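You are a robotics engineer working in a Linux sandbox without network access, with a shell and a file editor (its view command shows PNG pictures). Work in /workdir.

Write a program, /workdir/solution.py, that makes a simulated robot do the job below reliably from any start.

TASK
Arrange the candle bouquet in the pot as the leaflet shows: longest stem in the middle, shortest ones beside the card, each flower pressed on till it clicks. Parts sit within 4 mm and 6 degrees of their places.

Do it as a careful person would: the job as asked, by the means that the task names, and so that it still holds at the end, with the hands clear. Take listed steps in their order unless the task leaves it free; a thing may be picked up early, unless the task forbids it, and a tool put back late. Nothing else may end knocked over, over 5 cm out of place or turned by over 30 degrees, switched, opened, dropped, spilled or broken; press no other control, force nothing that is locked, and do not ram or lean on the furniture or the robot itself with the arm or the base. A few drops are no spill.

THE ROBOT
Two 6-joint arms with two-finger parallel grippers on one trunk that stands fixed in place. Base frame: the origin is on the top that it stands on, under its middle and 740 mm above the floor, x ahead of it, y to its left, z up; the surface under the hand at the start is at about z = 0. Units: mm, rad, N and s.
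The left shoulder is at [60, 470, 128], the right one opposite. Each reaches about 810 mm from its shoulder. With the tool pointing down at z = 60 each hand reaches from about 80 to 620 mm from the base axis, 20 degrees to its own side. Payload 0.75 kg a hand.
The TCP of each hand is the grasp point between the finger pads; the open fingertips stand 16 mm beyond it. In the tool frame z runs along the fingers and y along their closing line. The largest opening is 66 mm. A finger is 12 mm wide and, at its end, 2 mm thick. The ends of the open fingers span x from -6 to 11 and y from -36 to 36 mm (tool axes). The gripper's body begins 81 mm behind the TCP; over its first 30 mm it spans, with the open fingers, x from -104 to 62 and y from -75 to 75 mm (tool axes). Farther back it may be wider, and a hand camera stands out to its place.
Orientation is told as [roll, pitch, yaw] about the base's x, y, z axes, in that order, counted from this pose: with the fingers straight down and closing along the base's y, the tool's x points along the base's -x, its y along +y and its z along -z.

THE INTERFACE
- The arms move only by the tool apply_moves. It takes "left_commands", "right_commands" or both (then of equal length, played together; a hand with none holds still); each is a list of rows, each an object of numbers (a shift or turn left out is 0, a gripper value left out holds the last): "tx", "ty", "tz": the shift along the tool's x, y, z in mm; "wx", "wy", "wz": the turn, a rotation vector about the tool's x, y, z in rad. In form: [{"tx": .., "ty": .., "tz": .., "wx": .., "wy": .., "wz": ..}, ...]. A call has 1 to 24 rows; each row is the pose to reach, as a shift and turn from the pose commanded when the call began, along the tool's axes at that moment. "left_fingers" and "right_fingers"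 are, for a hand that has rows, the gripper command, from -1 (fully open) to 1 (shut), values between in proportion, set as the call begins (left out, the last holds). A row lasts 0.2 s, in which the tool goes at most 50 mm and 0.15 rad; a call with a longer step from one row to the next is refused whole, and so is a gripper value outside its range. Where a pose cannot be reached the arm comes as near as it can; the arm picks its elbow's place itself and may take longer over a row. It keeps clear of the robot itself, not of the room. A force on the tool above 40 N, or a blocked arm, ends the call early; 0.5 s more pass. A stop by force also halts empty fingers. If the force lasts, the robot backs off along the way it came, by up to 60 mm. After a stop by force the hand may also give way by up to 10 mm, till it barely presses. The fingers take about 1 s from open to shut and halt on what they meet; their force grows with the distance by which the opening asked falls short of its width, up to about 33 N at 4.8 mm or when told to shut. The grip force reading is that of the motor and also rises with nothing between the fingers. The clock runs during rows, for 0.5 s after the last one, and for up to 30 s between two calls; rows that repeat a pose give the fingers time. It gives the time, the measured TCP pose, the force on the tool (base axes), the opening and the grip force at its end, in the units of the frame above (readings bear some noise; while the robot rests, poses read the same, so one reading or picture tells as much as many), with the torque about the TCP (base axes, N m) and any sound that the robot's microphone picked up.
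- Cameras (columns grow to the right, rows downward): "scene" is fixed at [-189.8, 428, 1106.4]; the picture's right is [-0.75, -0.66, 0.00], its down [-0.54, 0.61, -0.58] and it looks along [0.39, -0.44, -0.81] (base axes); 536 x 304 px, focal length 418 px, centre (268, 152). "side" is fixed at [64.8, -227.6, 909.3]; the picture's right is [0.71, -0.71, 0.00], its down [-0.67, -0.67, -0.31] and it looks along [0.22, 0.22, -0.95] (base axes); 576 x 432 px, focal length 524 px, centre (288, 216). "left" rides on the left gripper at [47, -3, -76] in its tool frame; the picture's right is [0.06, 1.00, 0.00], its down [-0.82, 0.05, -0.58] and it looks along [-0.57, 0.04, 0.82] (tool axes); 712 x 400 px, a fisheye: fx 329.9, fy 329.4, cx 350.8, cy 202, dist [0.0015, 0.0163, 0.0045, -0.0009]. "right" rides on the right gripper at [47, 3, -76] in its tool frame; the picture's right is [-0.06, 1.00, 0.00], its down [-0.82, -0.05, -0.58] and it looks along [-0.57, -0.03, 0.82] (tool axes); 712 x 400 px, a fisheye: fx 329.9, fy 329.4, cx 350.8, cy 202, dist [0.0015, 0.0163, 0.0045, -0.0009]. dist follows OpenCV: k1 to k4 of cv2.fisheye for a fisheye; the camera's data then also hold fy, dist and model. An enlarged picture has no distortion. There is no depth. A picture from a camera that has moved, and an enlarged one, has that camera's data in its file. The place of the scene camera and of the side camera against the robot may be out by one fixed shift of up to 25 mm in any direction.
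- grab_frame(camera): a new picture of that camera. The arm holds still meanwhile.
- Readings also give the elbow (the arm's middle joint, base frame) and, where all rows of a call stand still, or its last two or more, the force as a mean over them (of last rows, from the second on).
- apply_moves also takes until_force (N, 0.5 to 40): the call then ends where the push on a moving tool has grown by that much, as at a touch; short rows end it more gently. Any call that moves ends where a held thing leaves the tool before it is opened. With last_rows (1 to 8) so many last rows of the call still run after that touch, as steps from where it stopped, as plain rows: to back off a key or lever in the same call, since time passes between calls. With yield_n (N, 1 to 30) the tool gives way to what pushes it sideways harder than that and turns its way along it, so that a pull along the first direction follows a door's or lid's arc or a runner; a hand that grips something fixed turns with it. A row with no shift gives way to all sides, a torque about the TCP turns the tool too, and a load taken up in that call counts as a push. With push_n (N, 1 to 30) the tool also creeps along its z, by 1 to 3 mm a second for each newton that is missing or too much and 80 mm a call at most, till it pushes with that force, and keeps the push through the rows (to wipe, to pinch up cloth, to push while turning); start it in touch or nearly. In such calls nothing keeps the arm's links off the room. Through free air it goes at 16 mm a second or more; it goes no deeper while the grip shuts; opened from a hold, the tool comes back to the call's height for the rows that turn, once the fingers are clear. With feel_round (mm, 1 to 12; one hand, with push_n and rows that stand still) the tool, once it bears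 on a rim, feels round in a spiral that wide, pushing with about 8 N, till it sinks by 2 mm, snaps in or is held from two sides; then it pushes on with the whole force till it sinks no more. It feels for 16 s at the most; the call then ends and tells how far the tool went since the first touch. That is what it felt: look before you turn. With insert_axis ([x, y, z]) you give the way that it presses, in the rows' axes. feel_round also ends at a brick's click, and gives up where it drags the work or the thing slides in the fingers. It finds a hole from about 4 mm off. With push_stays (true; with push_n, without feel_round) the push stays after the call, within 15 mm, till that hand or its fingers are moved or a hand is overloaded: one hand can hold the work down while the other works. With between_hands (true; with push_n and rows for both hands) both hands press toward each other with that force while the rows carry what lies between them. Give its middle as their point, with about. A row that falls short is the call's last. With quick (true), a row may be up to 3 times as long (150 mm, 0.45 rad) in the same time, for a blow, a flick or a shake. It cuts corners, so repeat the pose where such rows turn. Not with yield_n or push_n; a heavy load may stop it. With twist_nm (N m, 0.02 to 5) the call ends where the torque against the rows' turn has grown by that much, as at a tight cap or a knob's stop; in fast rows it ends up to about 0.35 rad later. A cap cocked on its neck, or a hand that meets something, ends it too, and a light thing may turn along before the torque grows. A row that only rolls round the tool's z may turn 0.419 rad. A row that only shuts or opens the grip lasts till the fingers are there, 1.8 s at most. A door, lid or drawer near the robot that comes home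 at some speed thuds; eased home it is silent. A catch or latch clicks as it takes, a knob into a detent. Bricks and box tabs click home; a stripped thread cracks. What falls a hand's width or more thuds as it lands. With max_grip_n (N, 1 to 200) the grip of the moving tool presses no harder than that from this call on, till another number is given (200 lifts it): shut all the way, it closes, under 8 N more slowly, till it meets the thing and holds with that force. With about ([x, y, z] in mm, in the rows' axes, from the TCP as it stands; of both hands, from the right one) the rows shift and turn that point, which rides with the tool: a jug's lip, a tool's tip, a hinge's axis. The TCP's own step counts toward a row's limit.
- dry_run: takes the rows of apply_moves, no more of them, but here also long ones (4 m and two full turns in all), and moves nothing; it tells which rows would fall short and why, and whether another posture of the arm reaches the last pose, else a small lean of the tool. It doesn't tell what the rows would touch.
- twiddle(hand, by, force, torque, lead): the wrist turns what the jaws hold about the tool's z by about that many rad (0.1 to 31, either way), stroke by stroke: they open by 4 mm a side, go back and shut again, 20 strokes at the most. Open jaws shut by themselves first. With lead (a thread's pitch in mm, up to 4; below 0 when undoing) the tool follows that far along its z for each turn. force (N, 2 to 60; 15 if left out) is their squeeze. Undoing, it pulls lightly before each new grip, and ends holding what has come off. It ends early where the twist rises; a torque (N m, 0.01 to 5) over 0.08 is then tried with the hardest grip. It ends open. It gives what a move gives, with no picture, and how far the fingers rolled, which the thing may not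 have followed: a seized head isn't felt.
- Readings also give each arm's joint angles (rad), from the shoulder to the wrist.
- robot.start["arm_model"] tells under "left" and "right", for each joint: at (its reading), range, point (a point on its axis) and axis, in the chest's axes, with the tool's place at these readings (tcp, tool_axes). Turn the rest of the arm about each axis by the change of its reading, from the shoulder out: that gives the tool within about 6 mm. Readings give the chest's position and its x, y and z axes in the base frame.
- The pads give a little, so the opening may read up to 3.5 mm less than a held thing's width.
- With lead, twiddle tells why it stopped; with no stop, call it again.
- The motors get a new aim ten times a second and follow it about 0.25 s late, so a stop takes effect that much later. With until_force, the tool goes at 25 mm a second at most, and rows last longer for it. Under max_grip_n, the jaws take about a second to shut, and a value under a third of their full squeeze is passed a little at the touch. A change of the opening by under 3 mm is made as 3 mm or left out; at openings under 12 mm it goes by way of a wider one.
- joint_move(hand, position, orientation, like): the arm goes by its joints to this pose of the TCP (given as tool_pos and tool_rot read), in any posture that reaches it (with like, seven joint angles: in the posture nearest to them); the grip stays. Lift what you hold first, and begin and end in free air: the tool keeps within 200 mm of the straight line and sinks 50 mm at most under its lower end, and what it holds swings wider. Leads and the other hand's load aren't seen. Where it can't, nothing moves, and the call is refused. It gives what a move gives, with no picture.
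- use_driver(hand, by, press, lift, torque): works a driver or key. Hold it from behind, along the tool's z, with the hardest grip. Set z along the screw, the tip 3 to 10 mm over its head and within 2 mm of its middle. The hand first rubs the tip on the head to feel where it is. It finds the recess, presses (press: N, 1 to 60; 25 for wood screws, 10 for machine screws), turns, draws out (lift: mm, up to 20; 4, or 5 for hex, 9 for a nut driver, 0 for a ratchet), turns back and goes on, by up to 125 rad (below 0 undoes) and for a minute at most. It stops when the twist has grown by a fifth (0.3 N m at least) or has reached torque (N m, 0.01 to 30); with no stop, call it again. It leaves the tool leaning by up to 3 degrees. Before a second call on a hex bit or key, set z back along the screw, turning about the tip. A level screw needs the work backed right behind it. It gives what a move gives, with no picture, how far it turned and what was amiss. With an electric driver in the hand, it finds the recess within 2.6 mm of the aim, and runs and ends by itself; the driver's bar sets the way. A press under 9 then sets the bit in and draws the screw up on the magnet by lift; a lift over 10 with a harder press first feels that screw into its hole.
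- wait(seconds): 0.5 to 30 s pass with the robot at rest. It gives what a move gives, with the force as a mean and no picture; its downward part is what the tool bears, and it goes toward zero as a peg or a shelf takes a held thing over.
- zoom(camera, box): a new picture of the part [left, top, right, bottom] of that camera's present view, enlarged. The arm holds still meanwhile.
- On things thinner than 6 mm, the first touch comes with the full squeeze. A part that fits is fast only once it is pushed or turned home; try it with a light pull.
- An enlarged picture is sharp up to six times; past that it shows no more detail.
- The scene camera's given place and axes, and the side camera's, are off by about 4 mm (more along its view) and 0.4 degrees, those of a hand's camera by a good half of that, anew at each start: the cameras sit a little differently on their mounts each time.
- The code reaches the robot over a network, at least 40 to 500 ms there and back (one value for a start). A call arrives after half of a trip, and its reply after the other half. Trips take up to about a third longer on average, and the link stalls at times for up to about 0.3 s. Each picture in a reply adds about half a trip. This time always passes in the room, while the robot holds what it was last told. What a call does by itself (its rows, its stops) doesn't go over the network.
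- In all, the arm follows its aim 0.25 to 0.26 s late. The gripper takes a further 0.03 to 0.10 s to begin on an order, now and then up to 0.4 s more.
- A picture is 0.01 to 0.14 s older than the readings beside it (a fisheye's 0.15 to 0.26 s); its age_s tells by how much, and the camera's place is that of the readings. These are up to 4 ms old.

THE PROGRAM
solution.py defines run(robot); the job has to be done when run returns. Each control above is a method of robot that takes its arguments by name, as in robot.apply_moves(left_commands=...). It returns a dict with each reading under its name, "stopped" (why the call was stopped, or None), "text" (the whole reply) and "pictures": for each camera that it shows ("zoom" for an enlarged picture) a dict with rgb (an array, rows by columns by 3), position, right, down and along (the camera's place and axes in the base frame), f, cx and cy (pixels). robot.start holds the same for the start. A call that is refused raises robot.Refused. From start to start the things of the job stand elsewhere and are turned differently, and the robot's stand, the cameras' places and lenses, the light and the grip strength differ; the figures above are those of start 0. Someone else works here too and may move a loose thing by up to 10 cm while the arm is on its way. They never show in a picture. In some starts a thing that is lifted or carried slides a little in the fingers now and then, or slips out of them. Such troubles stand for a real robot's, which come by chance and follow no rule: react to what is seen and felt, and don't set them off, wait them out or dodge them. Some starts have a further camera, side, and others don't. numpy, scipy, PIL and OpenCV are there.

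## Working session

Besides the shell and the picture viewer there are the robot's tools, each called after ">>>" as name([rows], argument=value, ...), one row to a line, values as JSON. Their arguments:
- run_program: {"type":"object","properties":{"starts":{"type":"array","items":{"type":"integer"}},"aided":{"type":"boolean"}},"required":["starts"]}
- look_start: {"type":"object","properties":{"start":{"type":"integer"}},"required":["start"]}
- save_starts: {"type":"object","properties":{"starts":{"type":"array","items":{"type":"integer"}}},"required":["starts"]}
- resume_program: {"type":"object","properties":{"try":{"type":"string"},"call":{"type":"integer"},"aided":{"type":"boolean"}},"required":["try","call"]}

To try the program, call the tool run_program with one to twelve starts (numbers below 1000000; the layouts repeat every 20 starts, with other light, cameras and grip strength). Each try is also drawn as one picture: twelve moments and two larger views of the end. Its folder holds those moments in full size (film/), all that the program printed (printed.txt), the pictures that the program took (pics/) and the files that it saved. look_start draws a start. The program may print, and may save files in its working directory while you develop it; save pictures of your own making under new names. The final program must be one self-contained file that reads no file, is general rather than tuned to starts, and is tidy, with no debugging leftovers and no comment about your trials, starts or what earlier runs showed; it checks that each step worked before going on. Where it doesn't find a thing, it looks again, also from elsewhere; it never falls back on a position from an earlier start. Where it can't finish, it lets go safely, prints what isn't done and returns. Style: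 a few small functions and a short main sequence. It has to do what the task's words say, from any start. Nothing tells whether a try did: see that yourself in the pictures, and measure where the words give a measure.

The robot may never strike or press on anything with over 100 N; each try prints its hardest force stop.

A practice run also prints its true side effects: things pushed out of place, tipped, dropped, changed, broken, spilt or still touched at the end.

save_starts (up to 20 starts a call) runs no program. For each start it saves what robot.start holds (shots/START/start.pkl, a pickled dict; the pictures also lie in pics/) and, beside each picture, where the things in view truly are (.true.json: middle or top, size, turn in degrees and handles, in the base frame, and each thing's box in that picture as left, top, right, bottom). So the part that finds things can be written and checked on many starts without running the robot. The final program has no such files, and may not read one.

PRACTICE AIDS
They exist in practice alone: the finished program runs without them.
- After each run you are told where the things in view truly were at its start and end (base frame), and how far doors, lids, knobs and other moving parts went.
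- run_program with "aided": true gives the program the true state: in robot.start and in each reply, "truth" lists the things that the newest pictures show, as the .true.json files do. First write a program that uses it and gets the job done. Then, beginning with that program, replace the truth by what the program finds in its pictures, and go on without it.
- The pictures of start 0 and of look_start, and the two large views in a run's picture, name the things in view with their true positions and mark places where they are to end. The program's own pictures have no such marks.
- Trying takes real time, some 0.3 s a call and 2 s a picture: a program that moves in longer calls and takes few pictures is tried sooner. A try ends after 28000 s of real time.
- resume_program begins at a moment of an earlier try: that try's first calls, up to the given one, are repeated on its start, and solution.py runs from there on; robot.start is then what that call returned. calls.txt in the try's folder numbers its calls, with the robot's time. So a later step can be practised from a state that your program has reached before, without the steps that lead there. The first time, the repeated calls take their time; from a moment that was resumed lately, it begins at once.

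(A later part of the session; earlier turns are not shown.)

```bash
cd /workdir; ls; ls runs | tail -12; ls runs/042_start304; ls runs/042_start304/pics | head -100; cat runs/042_start304/printed.txt
```

```text
dev
lg
mk.sh
old
pics
runs
shots
solution.py
src
start0
036_start233
037_start233
038_start233
039_start233
040_start227
041_start227
042_start300
042_start301
042_start302
042_start303
042_start304
042_start305
calls.txt
film
film.png
pics
printed.txt
solution.py
000_left.json
000_left.png
000_right.json
000_right.png
000_scene.json
000_scene.png
000_side.json
000_side.png
008_left.json
008_left.png
012_left.json
012_left.png
015_left.json
015_left.png
019_left.json
019_left.png
024_left.json
024_left.png
027_left.json
027_left.png
034_right.json
034_right.png
037_right.json
037_right.png
041_right.json
041_right.png
044_right.json
044_right.png
048_right.json
048_right.png
051_right.json
051_right.png
056_left.json
056_left.png
059_zoom.json
059_zoom.png
062_left.json
062_left.png
065_zoom.json
065_zoom.png
068_left.json
068_left.png
070_zoom.json
070_zoom.png
079_left.json
079_left.png
081_zoom.json
081_zoom.png
088_right.json
088_right.png
090_zoom.json
090_zoom.png
099_right.json
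099_right.png
1000_left.json
1000_left.png
1002_zoom.json
1002_zoom.png
1005_left.json
1005_left.png
1007_zoom.json
1007_zoom.png
1017_left.json
1017_left.png
101_zoom.json
101_zoom.png
1022_zoom.json
1022_zoom.png
1028_zoom.json
1028_zoom.png
1035_zoom.json
1035_zoom.png
1040_zoom.json
1040_zoom.png
104_right.json
104_right.png
1076_zoom.json
1076_zoom.png
107_zoom.json
107_zoom.png
1082_zoom.json
1082_zoom.png
1085_zoom.json
1085_zoom.png
1087_right.json
1087_right.png
1091_zoom.json
1091_zoom.png
1093_right.json
1093_right.png
1101_right.json
1101_right.png
1103_zoom.json
1103_zoom.png
1106_right.json
1106_right.png
1108_zoom.json
1108_zoom.png
1117_right.json
1117_right.png
Trouble: the greeting pick is not between the fingers.
Trouble: the greeting pick is not between the fingers.
Trouble: the greeting pick is not between the fingers.
Trouble: the greeting pick is not between the fingers.
Trouble: the greeting pick is not between the fingers.
Trouble: the greeting pick is not between the fingers.
Trouble: the greeting pick is not between the fingers.
Not done: greeting pick.
```

```bash
cd /workdir; wc -l src/*.py; cat src/i_work.py
```

```text
   93 src/a_geometry.py
  129 src/b_kit.py
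  123 src/c_arm.py
   97 src/d_move.py
  245 src/e_plan.py
  249 src/f_see.py
   91 src/g_pot.py
  225 src/h_survey.py
  322 src/i_work.py
 1574 total
# ---------------------------------------------------------------- the work

def approach(room, arm, tool, offset):
    """Travel to the pose offset from the tool pose, in the posture that was rated for it."""
    travel(room, arm, arm.solve(offset, arm.solve(tool, np.zeros(6))))


def seize(room, move):
    """Close in on the part by the hand's own camera and grip it."""
    arm, part, grasp = move.arm, move.part, move.grasp
    park(room, room.other(arm))
    arm.width = grasp.width
    arm.grip(grasp.width + SPARE)
    approach(room, arm, part.pose @ grasp.tool, part.pose @ grasp.tool @ rise(-50))
    for back in (22, 0):
        watch(room, room.other(arm))
        view = View(room, arm, corners(part))
        part.pose, match, _ = fit(part, [view], [2, 1, .005, .02], part.kind.centre, reaches=(6, 4, 3, 2, 1.5))
        if match < .15:
            raise Trouble(f'the {part.kind.name} is not where it was')
        tool = part.pose @ grasp.tool @ rise(-back)
        arm.settle(tool, -15 * tool[:3, 2], 3 if back else 1.2)
    arm.grip(0)
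    arm.grip(0)
    if not arm.holds():
        raise Trouble(f'the {part.kind.name} is not between the fingers')


def take(room, move):
    """Grip the part and lift it straight up."""
    room.tried.append(move.arm)
    seize(room, move)
    room.loose.remove(move.part)
    arm, start = move.arm, move.arm.tool()
    arm.load = Thing(move.part.kind, inv(start) @ move.part.pose)
    for height in 8, 22, 45:
        arm.slide(rise(height) @ start, 4)
    watch(room, room.other(arm))


def margins(room, arm, goal):
    """By what margin the arm can set its load down at goal, for each turn of the load."""
    return rate(room, arm, arm.load, goal, [Grasp(inv(arm.load.pose), arm.width, 0)])[0]


def hover(room, arm, goal, height):
    """Carry the load to height over goal, turned as suits the arm best."""
    park(room, room.other(arm))
    free = margins(room, arm, goal)
    if free.max() < -2:
        raise Trouble(f'the {arm.load.kind.name} cannot be set down as it is held')
    arm.load.pose = arm.load.pose @ inv(arm.load.kind.turns[free.argmax()])
    tool = goal @ inv(arm.load.pose)
    approach(room, arm, tool, rise(height) @ tool)


def let_go(arm):
    """Open the fingers and draw back; return the thing that they held."""
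    part, arm.load = arm.load and Thing(arm.load.kind, arm.tool() @ arm.load.pose), None
    for opening in arm.read('finger_gap') + 4, arm.width + SPARE:
        arm.grip(min(opening, OPEN))
    arm.slide(arm.tool() @ rise(-45), 6)
    return part


def put_down(room, arm, spot=None):
    """Put the load on the table: on the spot given, or where that is easiest."""
    if spot is None:
        spot = max(free_spots(room, arm.load.kind, 16), key=lambda spot: margins(room, arm, spot).max() + 3 * spot[2, 2])
    hover(room, arm, spot, 30)
    arm.lower(spot @ inv(arm.load.pose), 10)
    room.loose.append(let_go(arm))
    park(room, arm)


def support(room, place):
    return room.placed[STEM_UNDER[place]] if place in STEM_UNDER else room.pot


def entry(room, place):
    """The pose of a part as it meets its hole or its peg."""
    pose = room.pot.pose @ place.pose @ rise(DEPTH)
    if place in STEM_UNDER:
        stem = support(room, place)
        pose[:3, 3] = carry(stem.pose, [[0, 0, stem.kind.length]])[0]
    return pose


def two_views(room, arm, things, slopes, frame=None):
    first = look(room, arm, things, slopes, frame=frame)
    return [first, look(room, arm, things, slopes, [first.pose], frame)]


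def find_again(room, thing, views):
    """Correct the place of the pot, or of a stem in it, by the views."""
    if thing is room.pot:
        pose, match, _ = fit(thing, views, [3, .01, 1e-4, .02], shake=1.5)
    else:
        pose, match, _ = fit(thing, views, [3, 1, .01, .001], thing.kind.length, shake=1)
    if match < .35:
        raise Trouble(f'the {thing.kind.name} is not where it was')
    if thing is room.pot:
        move_pot(room, pose)
    thing.pose = pose


def in_hand(load, grip, views):
    """The load as the views show it, gripped at this height of it. It may have slid in the fingers."""
    is_flower = load.kind in FLOWERS
    tilt, shake = (.003, (.05, 1)) if is_flower else (.05, .05)     # a slim stem says little of the cameras' heights
    held, match = best_fit([load], views, [3, 3, tilt, .05], grip, shake, reaches=(5, 8, 5, 3, 2, 1.5))
    slid, better = best_fit([load] if is_flower or match > .6 else slips(load), views, [6, 6, .2, .1], grip, shake,
                            reaches=(16, 8, 5, 3, 2, 1.5))
    if better > match + .1 and (not is_flower or slid.pose[:3, 2] @ load.pose[:3, 2] < .992):
        held, match = slid, better
    if match < .35:
        raise Trouble(f'the {load.kind.name} is not in the hand as it was')
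    return held


def measure(room, arm, place):
    """Let the other hand see the load over its place, and correct both; tell how large the correction is."""
    (load,), under, gate = room.held(), support(room, place), entry(room, place)
    before = gate @ inv(arm.load.pose)
    frame = np.r_[corners(load), corners(under)[6:] if under is room.pot else carry(gate, lathe((9, -50)))]
    views = two_views(room, room.other(arm), [load, under], (20, 45) if under is room.pot else (0, 25), frame)
    find_again(room, under, views)
    for view in views:
        view.pose = arm.tool() @ inv(view.other_tool) @ view.pose
    arm.load.pose = inv(arm.tool()) @ in_hand(*room.held(), inv(arm.load.pose)[2, 3], views).pose
    return norm(untwist(inv(entry(room, place)) @ before @ arm.load.pose) * [1, 1, .4, 40, 40, 20])


def line_up(room, arm, place):
    """Bring the load to just over its entry, and correct its pose till the pictures agree with it."""
    correction = np.inf
    for _ in range(6):
        close = correction < 8
        if close:
            arm.settle(entry(room, place) @ rise(7) @ inv(arm.load.pose), [0, 0, 15], 1.5)
        else:
            hover(room, arm, release_pose(room, place), 25 + (PEG if place in STEM_UNDER else DEPTH - SHORT_BY))
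        correction = measure(room, arm, place)
        if close and correction < 2.5:
            return arm.settle(entry(room, place) @ rise(5) @ inv(arm.load.pose), [0, 0, 15], .8, 4)
    raise Trouble(f'the {place.kind.name} does not come into line')


def set_in(room, arm, place):
    """Lower a stem or the card into its hole."""
    tool = release_pose(room, place) @ inv(arm.load.pose)
    if arm.lower(tool, 12, 4) > 8:
        arm.feel()
    if arm.tool()[2, 3] - tool[2, 3] > 8:
        raise Trouble(f'the {place.kind.name} does not go into its hole')


def press_on(room, arm, place):
    """Slide a flower onto its peg and press till it clicks; then ease off, with the stem upright."""
    room.readings['clicked'] = False
    home = entry(room, place) @ rise(-PEG) @ inv(arm.load.pose)
    if arm.lower(rise(2) @ home, 12, 3) > 4:
        raise Trouble(f'the {place.kind.name} does not go onto its peg')
    arm.lower(rise(-15) @ home, 36, 3)
    if not room.readings['clicked']:
        raise Trouble(f'the {place.kind.name} does not click')
    room.readings['clicked'] = False
    arm.creep(rise(1) @ release_pose(room, place) @ inv(arm.load.pose))


def check(room, arm, place):
    """By what shift a placed part is off its place, as this arm's camera sees it."""
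    part = room.placed[place]
    views = two_views(room, arm, [part, room.pot], (20, 40), np.r_[corners(part), corners(room.pot)[6:]])
    find_again(room, room.pot, views)
    part.pose, match, _ = fit(part, views, [3, 3, .015 if place in STEM_UNDER else .04, .04], part.kind.centre)
    if match < .3 or part.pose[2, 2] < np.cos(np.radians(6)):
        raise Trouble(f'the {part.kind.name} is not in its place')
    return part.middle - Thing(place.kind, room.pot.pose @ place.pose).middle


def deliver(room, arm, place):
    """Put the load in its place, let go, and see that it stays there."""
    line_up(room, arm, place)
    (press_on if place in STEM_UNDER else set_in)(room, arm, place)
    room.placed[place], room.setbacks, room.tried = Thing(place.kind, room.pot.pose @ place.pose), 0, []
    let_go(arm)
    park(room, arm)
    check(room, room.other(arm), place)


def straighten(room, flower, lean):
    """Stand a leaning flower upright by closing the fingers on it where it should be."""
    moves = []
    for arm in room.arms:
        for grasp, margins in zip(flower.kind.grasps, rate(room, arm, flower, flower.pose, flower.kind.grasps)):
            for tool, margin in zip(flower.kind.turns @ grasp.tool, margins):
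                closing = (flower.pose @ tool)[:3, 1]
                merit = margin - grasp.cost - 3 * max(5 - margin, 0) - 2 * norm(np.cross(closing, lean))
                moves.append(Move(merit, arm, flower, replace(grasp, tool=tool @ shift([0, -closing @ lean, 0]))))
    move = max(moves, key=lambda move: move.merit)
    if move.merit < -10:
        raise Trouble(f'the {flower.kind.name} leans and cannot be reached')
    seize(room, move)
    tool = move.arm.tool()
    across = lean - tool[:3, 1] * (tool[:3, 1] @ lean)
    if norm(across) > 1.2:
        move.arm.creep(shift(-across) @ tool)
    let_go(move.arm)
    park(room, move.arm)


def review(room):
    """The holes are loose enough to let a tall flower lean out of its place; straighten those that do, the peony last."""
    arm, further = room.arms[int(room.pot.middle[1] < 0)], {place: np.zeros(3) for place in TALL}
    for _ in range(12):
        park(room, room.other(arm))
        leans = [(place, lean) for place in TALL if norm(lean := check(room, arm, place) * [1, 1, 0]) > 2.8]
        if not leans:
            return
        place, lean = leans[-1]
        straighten(room, room.placed[place], .9 * lean + further[place])
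        further[place] += .2 * lean
    raise Trouble('a flower keeps leaning')


def turn_pot(room, move, angle):
    """Pull the pot round by one of its stems, and find it anew."""
    if room.home is None:
        room.home = room.pot.pose
    seize(room, move)
    hold = shift(-move.part.middle) @ move.arm.tool()
    for _ in range(8):
        move_pot(room, pulled(room, move.place, angle / 8).pot.pose)
        move.arm.slide(shift(move.part.middle) @ hold, 4)
    move.arm.slide(move.arm.tool(), 4)      # take the strain off the arm
    let_go(move.arm)
    survey(room)


def next_place(room):
    """The place that is due, and the parts for it; of two places alike, the one farther from the parts."""
    kind = next(place.kind for place in PLACES if place not in room.placed)
    parts = [part for part in room.loose if part.kind is kind]
    places = [place for place in PLACES if place.kind is kind and place not in room.placed]
    return max(places, key=lambda place: sum(norm(release_pose(room, place)[:3, 3] - part.middle) for part in parts)), parts


def work(room):
    """Make one move towards the finished bouquet."""
    place, parts = next_place(room)
    for arm in room.arms:
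        if arm.load and arm.load.kind is place.kind and room.setbacks % 3:
            return deliver(room, arm, place)
        if arm.load:
            return put_down(room, arm)
    if not parts:
        raise Trouble(f'no {place.kind.name} is to be seen')
    if place.kind is CARD and slot_merit(room) < 0 and (turn := plan_turn(room, slot_merit)):
        return turn_pot(room, *turn)
    part = max(parts, key=lambda part: best_move(room, part, release_pose(room, place)).merit)
    inspect(room, part)
    move = plan(room, part, place)
    if move.merit < -18:
        raise Trouble(f'the {part.kind.name} cannot be brought to its place')
    take(room, move)
    if move.place:
        deliver(room, move.arm, place)
    else:
        put_down(room, move.arm, move.spot)


def attempt(step, *arguments):
    """Whether a step worked; if not, say why."""
    try:
        step(*arguments)
        return True
    except Trouble as trouble:
        print(f'Trouble: {trouble}.')
        return False


def back_out(room, arm):
    """After a trouble, draw the hand away from the things."""
    near = room.safety(arm, arm.q[None])[0] < 18
    if arm.load and arm.holds():
        if near:
            arm.slide(rise(40) @ arm.tool(), 6)
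    elif near or arm.load and arm.read('finger_gap') > 1:
        let_go(arm)
    else:
        arm.load = None


def arrange(room):
    """Look at the table, and do what is left to do."""
    survey(room)
    for _ in range(3 * len(PLACES)):
        if len(room.placed) < len(PLACES):
            work(room)
        elif room.home is None or home_merit(room) >= 0:
            return review(room)
        elif turn := plan_turn(room, home_merit):
            turn_pot(room, *turn)
        else:
            raise Trouble('the pot cannot be turned back')
    raise Trouble('the parts do not come to their places')


def run(robot):
    room = Room(robot)
    while not (finished := attempt(arrange, room)) and room.setbacks < 6:
        room.setbacks += 1
        for arm in room.arms:
            attempt(back_out, room, arm)
    for arm in room.arms:
        attempt(back_out, room, arm)
        if arm.load:
            attempt(put_down, room, arm)
        attempt(park, room, arm)
    undone = [place.kind.name for place in PLACES if place not in room.placed] or ['the last check of the flowers']
    print('The bouquet is finished.' if finished else f"Not done: {', '.join(undone)}.")
```

```bash
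cd /workdir; cat src/a_geometry.py src/b_kit.py src/c_arm.py src/d_move.py
```

```text
"""Arrange the candle bouquet in the pot, in the order of the leaflet.

Both arms are calibrated on the pot and the parts are found with the hand cameras.
Each part is then carried over its place, lined up in pictures from two sides, set
in, and looked at again. Lengths are in mm; a pose is a 4 x 4 matrix.
"""
from contextlib import suppress
from copy import copy
from dataclasses import dataclass, replace
from itertools import product

import cv2
import numpy as np
from numpy.linalg import inv, norm
from scipy import ndimage
from scipy.optimize import least_squares
from scipy.sparse.csgraph import dijkstra
from scipy.spatial.distance import cdist
from scipy.spatial.transform import Rotation

RANDOM = np.random.default_rng(0)


class Trouble(Exception):
    """A step did not work."""


class NoWay(Trouble):
    """An arm cannot get to where it should."""


class Refusal(Trouble):
    """The robot did not make a move."""


# ---------------------------------------------------------------- geometry

def unit(v):
    return v / (norm(v, axis=-1, keepdims=True) + 1e-12)


def shift(v):
    pose = np.tile(np.eye(4), np.shape(v)[:-1] + (1, 1))
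    pose[..., :3, 3] = v
    return pose


def rise(height):
    return shift(np.multiply.outer(height, [0, 0, 1]))


def spin(angle, i=0, j=1):
    pose = np.tile(np.eye(4), np.shape(angle) + (1, 1))
    pose[..., i, i] = pose[..., j, j] = np.cos(angle)
    pose[..., j, i], pose[..., i, j] = np.sin(angle), -np.sin(angle)
    return pose


def pitch(angle):
    return spin(angle, 2, 0)


def twist(v):
    """The pose with this shift and rotation vector."""
    pose = shift(v[:3])
    pose[:3, :3] = cv2.Rodrigues(np.array(v[3:], float))[0]
    return pose


def untwist(pose):
    return np.concatenate([pose[..., :3, 3], Rotation.from_matrix(pose[..., :3, :3]).as_rotvec()], -1)


def carry(pose, points):
    return np.asarray(points, float) @ np.swapaxes(pose[..., :3, :3], -1, -2) + pose[..., None, :3, 3]


def pointing(origin, axis):
    """The pose at origin with its z along axis and its y level."""
    lean = np.arctan2(norm(axis[:2]), axis[2])
    return shift(origin) @ spin(np.arctan2(axis[1], axis[0])) @ pitch(lean)


def nearest_turn(pose, other):
    """pose, turned about its z to be as like other as it can."""
    m = inv(pose) @ other
    return pose @ spin(np.arctan2(m[1, 0] - m[0, 1], m[0, 0] + m[1, 1]))


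def grid(*axes):
    return np.stack(np.meshgrid(*axes, indexing='ij'), -1)


# ---------------------------------------------------------------- the kit

@dataclass(eq=False)
class Kind:
    """A sort of thing. Its origin is at its foot (the pot's: on its top), z along its axis."""
    name: str
    colour: str
    shapes: list                # (colour, convex pieces whose joint outline shows in it)
    solids: list                # (radius, z0, z1) or (half x, half y, z0, z1)
    length: float = 0
    centre: float = 0           # the height of its bulk
    turns: np.ndarray = None    # the turns about z that leave it as it is
    grasps: list = None
    ragged: tuple = (0, 0)      # the heights between which leaves or petals blur its outline


@dataclass(eq=False)
class Grasp:
    tool: np.ndarray            # in the thing's axes
    width: float
    cost: float


@dataclass(eq=False)
class Thing:
    kind: Kind
    pose: np.ndarray

    @property
    def middle(self):
        return (self.pose @ rise(self.kind.centre))[:3, 3]

    @property
    def points(self):
        return carry(self.pose, np.vstack([piece for _, pieces in self.kind.shapes for piece in pieces]))


def lathe(*profile):
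    """Points of a solid of revolution, from (radius, height) pairs."""
    a = np.linspace(0, 2 * np.pi, 36, endpoint=False)
    return np.vstack([np.c_[r * np.cos(a), r * np.sin(a), 0 * a + z] for r, z in profile])


def brick(x, y, *heights):
    return grid([-x, x], [-y, y], heights).reshape(-1, 3)


def pinches(at, tilts, depth, width, cost=0):
    """Grasps along y of the pose at, leaning by tilts (degrees) from pointing down its z."""
    return [Grasp(at @ pitch(np.pi - np.radians(tilt)) @ spin(roll) @ shift([-3.7, 0, -depth]), width,
                  cost + abs(tilt - 25) / 30) for tilt, roll in product(tilts, (0, np.pi))]


TURNS = spin(np.radians(np.arange(0, 360, 10)))


def stem(name, top):
    pieces = [lathe((2.2, 0), (3.5, 1.3), (3.5, 10), (3.5, 20), (3.5, top - 18)),
              lathe((3.5, top - 18), (8, top - 11), (8, top - 9)), lathe((2.5, top - 9), (2.5, top - 1.5), (1.6, top))]
    solids = [(3.5, 0, top), (8, top - 25, top - 9), (12, top - 19, top - 12)]
    grasps = []
    for z in range(37, top - 35, 4 if top < 100 else 12):
        grasps += pinches(rise(z), (45, 55, 65, 75, 90), 7, 7, z / 100) + pinches(rise(z), (70, 90), 12.5, 7, 1.5)
    for z in 5, 20, top - 4:        # only for a stem that has fallen close beside something
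        grasps += pinches(rise(z), range(30, 151, 30), 12.5, 7, 5)
    return Kind(name, 'green', [('green', pieces)], solids, top, top / 2, TURNS, grasps, (top - 33, top - 11.5))


def flower(name, colour, top, waist, *profile):
    radius = max(r for r, _ in profile)
    solids = [(radius, 6, profile[-1][1]), (radius - 6, 0, top)]
    grasps = pinches(rise(waist), range(0, 141, 10), 6, 2 * radius)
    return Kind(name, colour, [(colour, [lathe(*profile)])], solids, top, .44 * top, TURNS, grasps, (profile[1][1] + .3, top))


def greeting_pick():
    edges = rise(52) @ spin(np.pi / 2)
    grasps = pinches(edges, (20, 25, 30, 40, 50, 60, 75, 90), 10, 42) + pinches(edges, (60, 75, 90), 14, 42, 1)
    grasps += pinches(rise(54), range(0, 81, 20), 7, 4)
    shapes = [('white', [brick(21, 2, 39, 64)]), ('stick', [np.r_[brick(4, 1, 0), brick(5, 2, 1, 39)]])]
    return Kind('greeting pick', 'white', shapes, [(21, 2, 39, 64), (5, 2, 0, 39)], 64, 52, TURNS[::18], grasps)


def hole(x, y):
    return 'hole', [lathe((3.78, -1.83)) + [x, y, 0], lathe((5.4, 0)) + [x, y, 0]]


def slot(x, y):
    return 'hole', [brick(5.3, 2.3, -1.3) + [x, y, 0], brick(6.6, 3.6, 0) + [x, y, 0]]


LONG, MEDIUM, SHORT = stem('long stem', 160), stem('medium stem', 122), stem('short stem', 84)
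PEONY = flower('peony', 'pink', 39, 19, (11.2, 0), (22.2, 8.8), (23.1, 14), (23.3, 20), (22.1, 26), (20.3, 30))
TULIP = flower('tulip', 'purple', 45, 18, (10.2, 0), (15.9, 10.1), (16.6, 17), (16.5, 24), (15.4, 31), (12.2, 38))
ROSE = flower('rose', 'yellow', 37, 17, (10.6, 0), (18.2, 9.5), (19, 15), (19.1, 21), (18, 27), (17.5, 29.3))
FLOWERS, CARD = (PEONY, TULIP, ROSE), greeting_pick()
HOLES = [(LONG, PEONY, 0, 4), (MEDIUM, TULIP, 34, 32), (MEDIUM, TULIP, -34, 32),
         (SHORT, ROSE, 38, -20), (SHORT, ROSE, -38, -20)]
SLOT, DEPTH, SHORT_BY, PEG, POT_TOP = (0, -46), 30, 8, 9, 75
POT_BODY = Kind('pot', 'clay', [('clay', [lathe((61.9, -72.6), (62, -3.3), (58.7, 0))])], [(62, -POT_TOP, 0)])
POT = Kind('pot', 'clay', POT_BODY.shapes + [slot(*SLOT)] + [hole(x, y) for *_, x, y in HOLES], POT_BODY.solids)
BLOCK = Kind('block', 'wood', [('wood', [brick(85, 55, 0, 26)])], [(89, 59, 0, 28)], 28, 14)
# The parts in the leaflet's order, each with its place in the pot's axes.
PLACES = [Thing(stem, shift([x, y, -DEPTH])) for stem, _, x, y in HOLES]
PLACES += [Thing(flower, shift([x, y, stem.length - DEPTH - PEG])) for stem, flower, x, y in HOLES]
PLACES += [Thing(CARD, shift([*SLOT, -DEPTH]))]
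STEM_UNDER, TALL = dict(zip(PLACES[5:10], PLACES)), PLACES[5:8]
# The pot is turned by these stems, gripped low. It then turns about a point TRAIL behind its middle.
HANDLES, LOW_GRASPS, TRAIL = PLACES[1:3], pinches(rise(46), (45, 55, 65, 75), 7, 7), 66
# In these grasps the card can be laid flat, and taken up again.
FLAT_GRASPS = [grasp for grasp in CARD.grasps if grasp.width > 4 and grasp.tool[2, 2] > -.7]
# The parts as the kit holds them, in the block's axes.
SEATS = [Thing(kind, shift([x, y, 6]) @ spin(np.pi / 2)) for kind, x, y in
         [(LONG, 60, 30), (MEDIUM, 0, 28), (MEDIUM, 60, -28), (SHORT, -60, 28), (SHORT, 0, -28), (CARD, -60, -28)]]


def distance(thing, points):
    """How far the points are from the thing's surface."""
    back = inv(thing.pose).astype(np.float32)
    x, y, z = (back[:3, :3] @ points.reshape(-1, 3).T.astype(np.float32) + back[:3, 3:])
    radial, result = np.sqrt(x * x + y * y), np.inf
    for *half, z0, z1 in thing.kind.solids:
        side = radial - half[0] if len(half) == 1 else np.maximum(abs(x) - half[0], abs(y) - half[1])
        end = np.maximum(z0 - z, z - z1)
        corner = np.sqrt(side * side + end * end)
        result = np.minimum(result, np.where((side > 0) & (end > 0), corner, np.maximum(side, end)))
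    return result.reshape(points.shape[:-1])


# ---------------------------------------------------------------- an arm

SIDES = {'left': -1, 'right': 1}
LOWEST = np.array([-3.0, -1.75, 0.5, -2.95, -1.75, -2.95])     # a straighter elbow may flip over
HIGHEST = np.array([3.0, 1.17, 3.0, 2.95, 2.1, 2.95])
SAG = np.array([0, 16, 6, 0, 2, 0]) / 1e3               # how far the joints rest beyond their command
FRICTION = np.array([3, 13, 5, 3.5, 3.5, 3.5]) / 1e3    # how far they trail it
# The spread of what calibration finds: joint zeros, base, wrist give, camera place and turn.
SPREAD = np.r_[np.radians([1, 1, 1, 3, 3, 3]), 6, 6, 6, np.radians([.4, .4]), 2, 2, 2, np.radians([.3] * 3)]
DOWNWARD = np.diag([-1., 1, -1])
REST = np.array([.35, -.3, 1.5, 0, 1.8, -1.2])         # out of the way, with the table in view
OPEN, SPARE = 66, 16                                    # the widest opening; by how much it exceeds a part


def links(side, q):
    """The poses of the elbow, the wrist and the tool at joint angles q."""
    q = np.moveaxis(q, -1, 0)
    elbow = shift([60, -470 * side, 128]) @ spin(side * q[0]) @ pitch(q[1]) @ shift([60, 0, 300]) @ pitch(q[2])
    wrist = elbow @ rise(300) @ spin(side * q[3])
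    return elbow, wrist, wrist @ pitch(q[4]) @ spin(side * q[5]) @ rise(199.8)


def joints(side, tool, near):
    """The joint angles for a tool pose, with the wrist turned over if that is nearer to near."""
    x, y, z = np.moveaxis(tool[..., :3, 3] - 199.8 * tool[..., :3, 2] - [60, -470 * side, 128], -1, 0)
    upper, crook, heading = np.hypot(60, 300), np.arctan2(60, 300), np.arctan2(y, x)
    bend = np.arccos(np.clip((x * x + y * y + z * z - upper ** 2 - 300 ** 2) / (600 * upper), -1, 1))
    lift = np.arctan2(np.hypot(x, y), z) - np.arctan2(300 * np.sin(bend), upper + 300 * np.cos(bend))
    m = pitch(-lift - bend) @ spin(-heading) @ tool
    q = np.stack([side * heading, lift - crook, bend + crook, side * np.arctan2(m[..., 1, 2], m[..., 0, 2]),
                  np.arccos(np.clip(m[..., 2, 2], -1, 1)), side * np.arctan2(m[..., 2, 1], -m[..., 2, 0])], -1)
    over = q * [1, 1, 1, 1, -1, 1] - np.pi * np.sign(q) * [0, 0, 0, 1, 0, 1]
    here, there = (norm(v - near, axis=-1) + 9 * (slack(v) < 0) for v in (q, over))
    return np.where((there < here)[..., None], over, q)


def slack(q):
    """How far the joints are from their limits."""
    return np.minimum(q - LOWEST, HIGHEST - q).min(-1)


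def hand_balls(gap):
    """Balls (x, y, z, radius) that fill the hand, in the tool's axes."""
    balls = [(-1.5, y, -86, 23) for y in range(-57, 58, 19)]
    balls += [(-80, 0, -111, 37), (-45, 0, -108, 24), (47, 0, -81, 16), (28, 0, -81, 14),
              (-9, 0, -125, 38), (-9, 0, -160, 38), (0, 0, -200, 44)]
    for z in (15.3, 10, 4, -3, -11, -21, -33, -46, -60):
        radius = min(1 + .2 * (16.5 - z), 14)
        x0, x1 = np.interp(z, [-72, -47, 16.5], [-22, -29, -1.2]), np.interp(z, [-72, -48, -33, 16.5], [22, 29, 19.5, 8.7])
        balls += [(x, s * (gap / 2 + radius), z, radius) for x in np.linspace(x0 + .8 * radius, x1 - .8 * radius, 3)
                  for s in (-1, 1)]
    return np.array(balls)


def lens(picture):
    pose = shift(picture['position'])
    pose[:3, :3] = np.c_[picture['right'], picture['down'], picture['along']]
    return pose


class Arm:
    def __init__(self, robot, hand, readings):
        self.robot, self.hand, self.side, self.readings = robot, hand, SIDES[hand], readings
        self.camera = robot.start['pictures'][hand]
        self.mount = inv(self.reading()) @ lens(self.camera)
        self.calibration, self.bias = np.zeros(len(SPREAD)), np.zeros(6)
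        self.command, self.opening = self.q - SAG, OPEN
        self.load = None        # the thing held, with its pose in the tool's axes
        self.width = 0          # of what the fingers hold
        self.white = None       # the camera's colour cast

    def read(self, name):
        return self.readings[f'{self.hand}_{name}']

    def reading(self):
        pose = shift(self.read('tool_pos'))
        pose[:3, :3] = Rotation.from_euler('xyz', self.read('tool_rot')).as_matrix() @ DOWNWARD
        return pose

    @property
    def q(self):
        return joints(self.side, self.reading(), np.delete(self.read('joint angles'), 2))

    def play(self, q, calibration):
        """By how much the joints truly stand beyond their readings q."""
        _, wrist, tool = links(self.side, q)
        torque = np.cross(.095 * tool[..., :3, 2] - .008 * tool[..., :3, 0], [0, 0, -8.8])
        play = np.zeros(q.shape) + calibration[:6]
        play[..., 3] += (.0105 + calibration[9]) * (torque * wrist[..., :3, 2]).sum(-1) * self.side
        play[..., 4] += (.0105 + calibration[10]) * (torque * wrist[..., :3, 1]).sum(-1)
        return play

    def tool(self, q=None):
        """The true pose of the tool, now or at joint readings q."""
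        q = self.q if q is None else q
        return shift(self.calibration[6:9]) @ links(self.side, q + self.play(q, self.calibration))[2]

    def eye(self, q):
        """The true pose of the camera at joint readings q."""
        return self.tool(q) @ shift(self.calibration[11:14]) @ self.mount @ twist(np.r_[0, 0, 0, self.calibration[14:]])

    def solve(self, tool, near=None):
        """The joint readings at which the tool truly has this pose."""
        q = joints(self.side, shift(-self.calibration[6:9]) @ tool, self.command if near is None else near)
        return q - self.play(q - self.calibration[:6], self.calibration)

    def balls(self, q, gap, load=None):
        """Centres and radii of balls that fill the forearm, the hand and its load."""
        balls = hand_balls(gap)
        for *half, z0, z1 in load.kind.solids if load else ():
            radius = max(half)
            ends = min(z0 + radius, (z0 + z1) / 2), max(z1 - radius, (z0 + z1) / 2)
            centres = (load.pose @ rise(np.linspace(*ends, int((ends[1] - ends[0]) / 12) + 1)))[:, :3, 3]
            balls = np.r_[balls, np.c_[centres, [radius] * len(centres)]]
        elbow, _, tool = shift(self.calibration[6:9]) @ np.array(links(self.side, q + self.play(q, self.calibration)))
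        forearm = carry(elbow, np.outer(range(0, 300, 50), [0, 0, 1]))
        return np.concatenate([forearm, carry(tool, balls[:, :3])], -2), np.r_[[42] * 6, balls[:, 3]]

    def body(self):
        """The balls (x, y, z, radius) that fill the forearm and the hand now."""
        centres, radii = self.balls(self.q[None], self.read('finger_gap'))
        return np.c_[centres[0], radii]

    def call(self, control, **arguments):
        """Run a control of the robot; a stop or a refusal is a trouble."""
        try:
            reply = getattr(self.robot, control)(**arguments)
        except self.robot.Refused as refusal:
            raise Refusal(f'refused: {refusal}')
        self.readings.update(reply)
        self.readings['clicked'] |= 'snap' in str(reply.get('heard'))
        if reply.get('stopped'):
            self.command = self.q - SAG
            raise Trouble(reply['stopped'])
        return reply

    def swing(self, q, halvings=4):
        """Go straight in joint space; what the robot refuses as a whole, in halves."""
        pose = links(self.side, q - SAG)[2]
        try:
            self.call('joint_move', hand=self.hand, position=pose[:3, 3].tolist(), like=np.insert(q - SAG, 2, 0).tolist(),
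                      orientation=Rotation.from_matrix(pose[:3, :3] @ DOWNWARD).as_euler('xyz').tolist())
        except Refusal:
            if not halvings:
                raise
            for goal in (self.q + q) / 2, q:
                self.swing(goal, halvings - 1)
        self.command = q - SAG
        if norm((self.tool() - self.tool(q))[:3, 3]) > 40:
            raise Trouble(f'the {self.hand} arm has not arrived')

    def glide(self, way, step, rest=0, **options):
        """Command the joint angles of way in turn, in rows of about step mm."""
        start, commands = inv(links(self.side, self.command)[2]), [self.command]
        for q in way:
            move = untwist(inv(links(self.side, commands[-1])[2]) @ links(self.side, q)[2])
            count = max(norm(move[:3]), 300 * norm(move[3:])) / step
            commands += list(np.linspace(commands[-1], q, int(min(count, 20 / len(way) - 1)) + 2)[1:])
        rows = [dict(zip(('tx', 'ty', 'tz', 'wx', 'wy', 'wz'), untwist(start @ pose).tolist()))
                for pose in links(self.side, np.array(commands[1:] + commands[-1:] * rest))[2]]
        self.call('apply_moves', **{f'{self.hand}_commands': rows, f'{self.hand}_fingers': 1 - 2 * self.opening / OPEN},
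                  **options)
        self.command = commands[-1]

    def grip(self, opening):
        self.opening = opening
        self.glide([self.command], 1, rest=3)

    def holds(self):
        return max(self.width - 6, .5) < self.read('finger_gap') < self.width + 4

    def reach(self, tool):
        q = self.solve(tool)
        if slack(q) < -.04:
            raise Trouble('out of reach')
        return q

    def slide(self, tool, step=10):
        """Go straight to a pose nearby, leading each joint by its friction."""
        now = self.tool()
        move = untwist(inv(now) @ tool)
        way = np.array([self.reach(now @ twist(move * share)) for share in (.25, .5, .75, 1)])
        self.glide(way - SAG + self.bias + np.clip(way[-1] - self.q, -FRICTION, FRICTION), step, rest=2)

    def settle(self, tool, back, tolerance=1., tries=3):
        """Come to a pose from a little way back, so that every joint arrives moving."""
        q = self.reach(tool)
        run = q - self.solve(shift(back) @ tool, q)
        run = np.sign(run) * np.maximum(abs(run), 2.5 * FRICTION)
        for _ in range(tries):
            self.glide([q - run - SAG + self.bias, q - SAG + self.bias + np.sign(run) * FRICTION], 8, rest=2)
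            if norm((self.tool()[:3, 3] - tool[:3, 3]) * [1, 1, .5]) < tolerance:
                return
            self.bias = np.clip(self.bias + .5 * (q - self.q), -FRICTION, FRICTION)

    def creep(self, tool):
        """Come to a pose close by without first going back, by urging on the joints that fall short."""
        self.slide(tool, 3)
        for _ in range(10):
            if norm((self.tool()[:3, 3] - tool[:3, 3]) * [1, 1, .4]) < .7:
                return
            self.glide([self.command + .7 * (self.reach(tool) - self.q)], 2, rest=1)

    def lower(self, tool, force, step=5):
        """Sink to a pose, holding the line, till there, bearing with force or clicked; tell what height is left."""
        for _ in range(40):
            height = self.tool()[2, 3] - tool[2, 3]
            if height < 1 or self.read('force')[2] > force or self.readings['clicked']:
                break
            level, below = self.reach(rise(height) @ tool), self.reach(rise(max(height - step, 0)) @ tool)
            self.glide([self.command + .6 * (level - self.q) + below - level], 2)
        return height

    def feel(self):
        """Feel round for a hole while pressing lightly down. The robot stops the call once the tool has sunk."""
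        with suppress(Trouble):
            self.glide([self.command], 1, rest=1, push_n=8, feel_round=4, insert_axis=(-self.reading()[2, :3]).tolist())
        self.command = self.q
```

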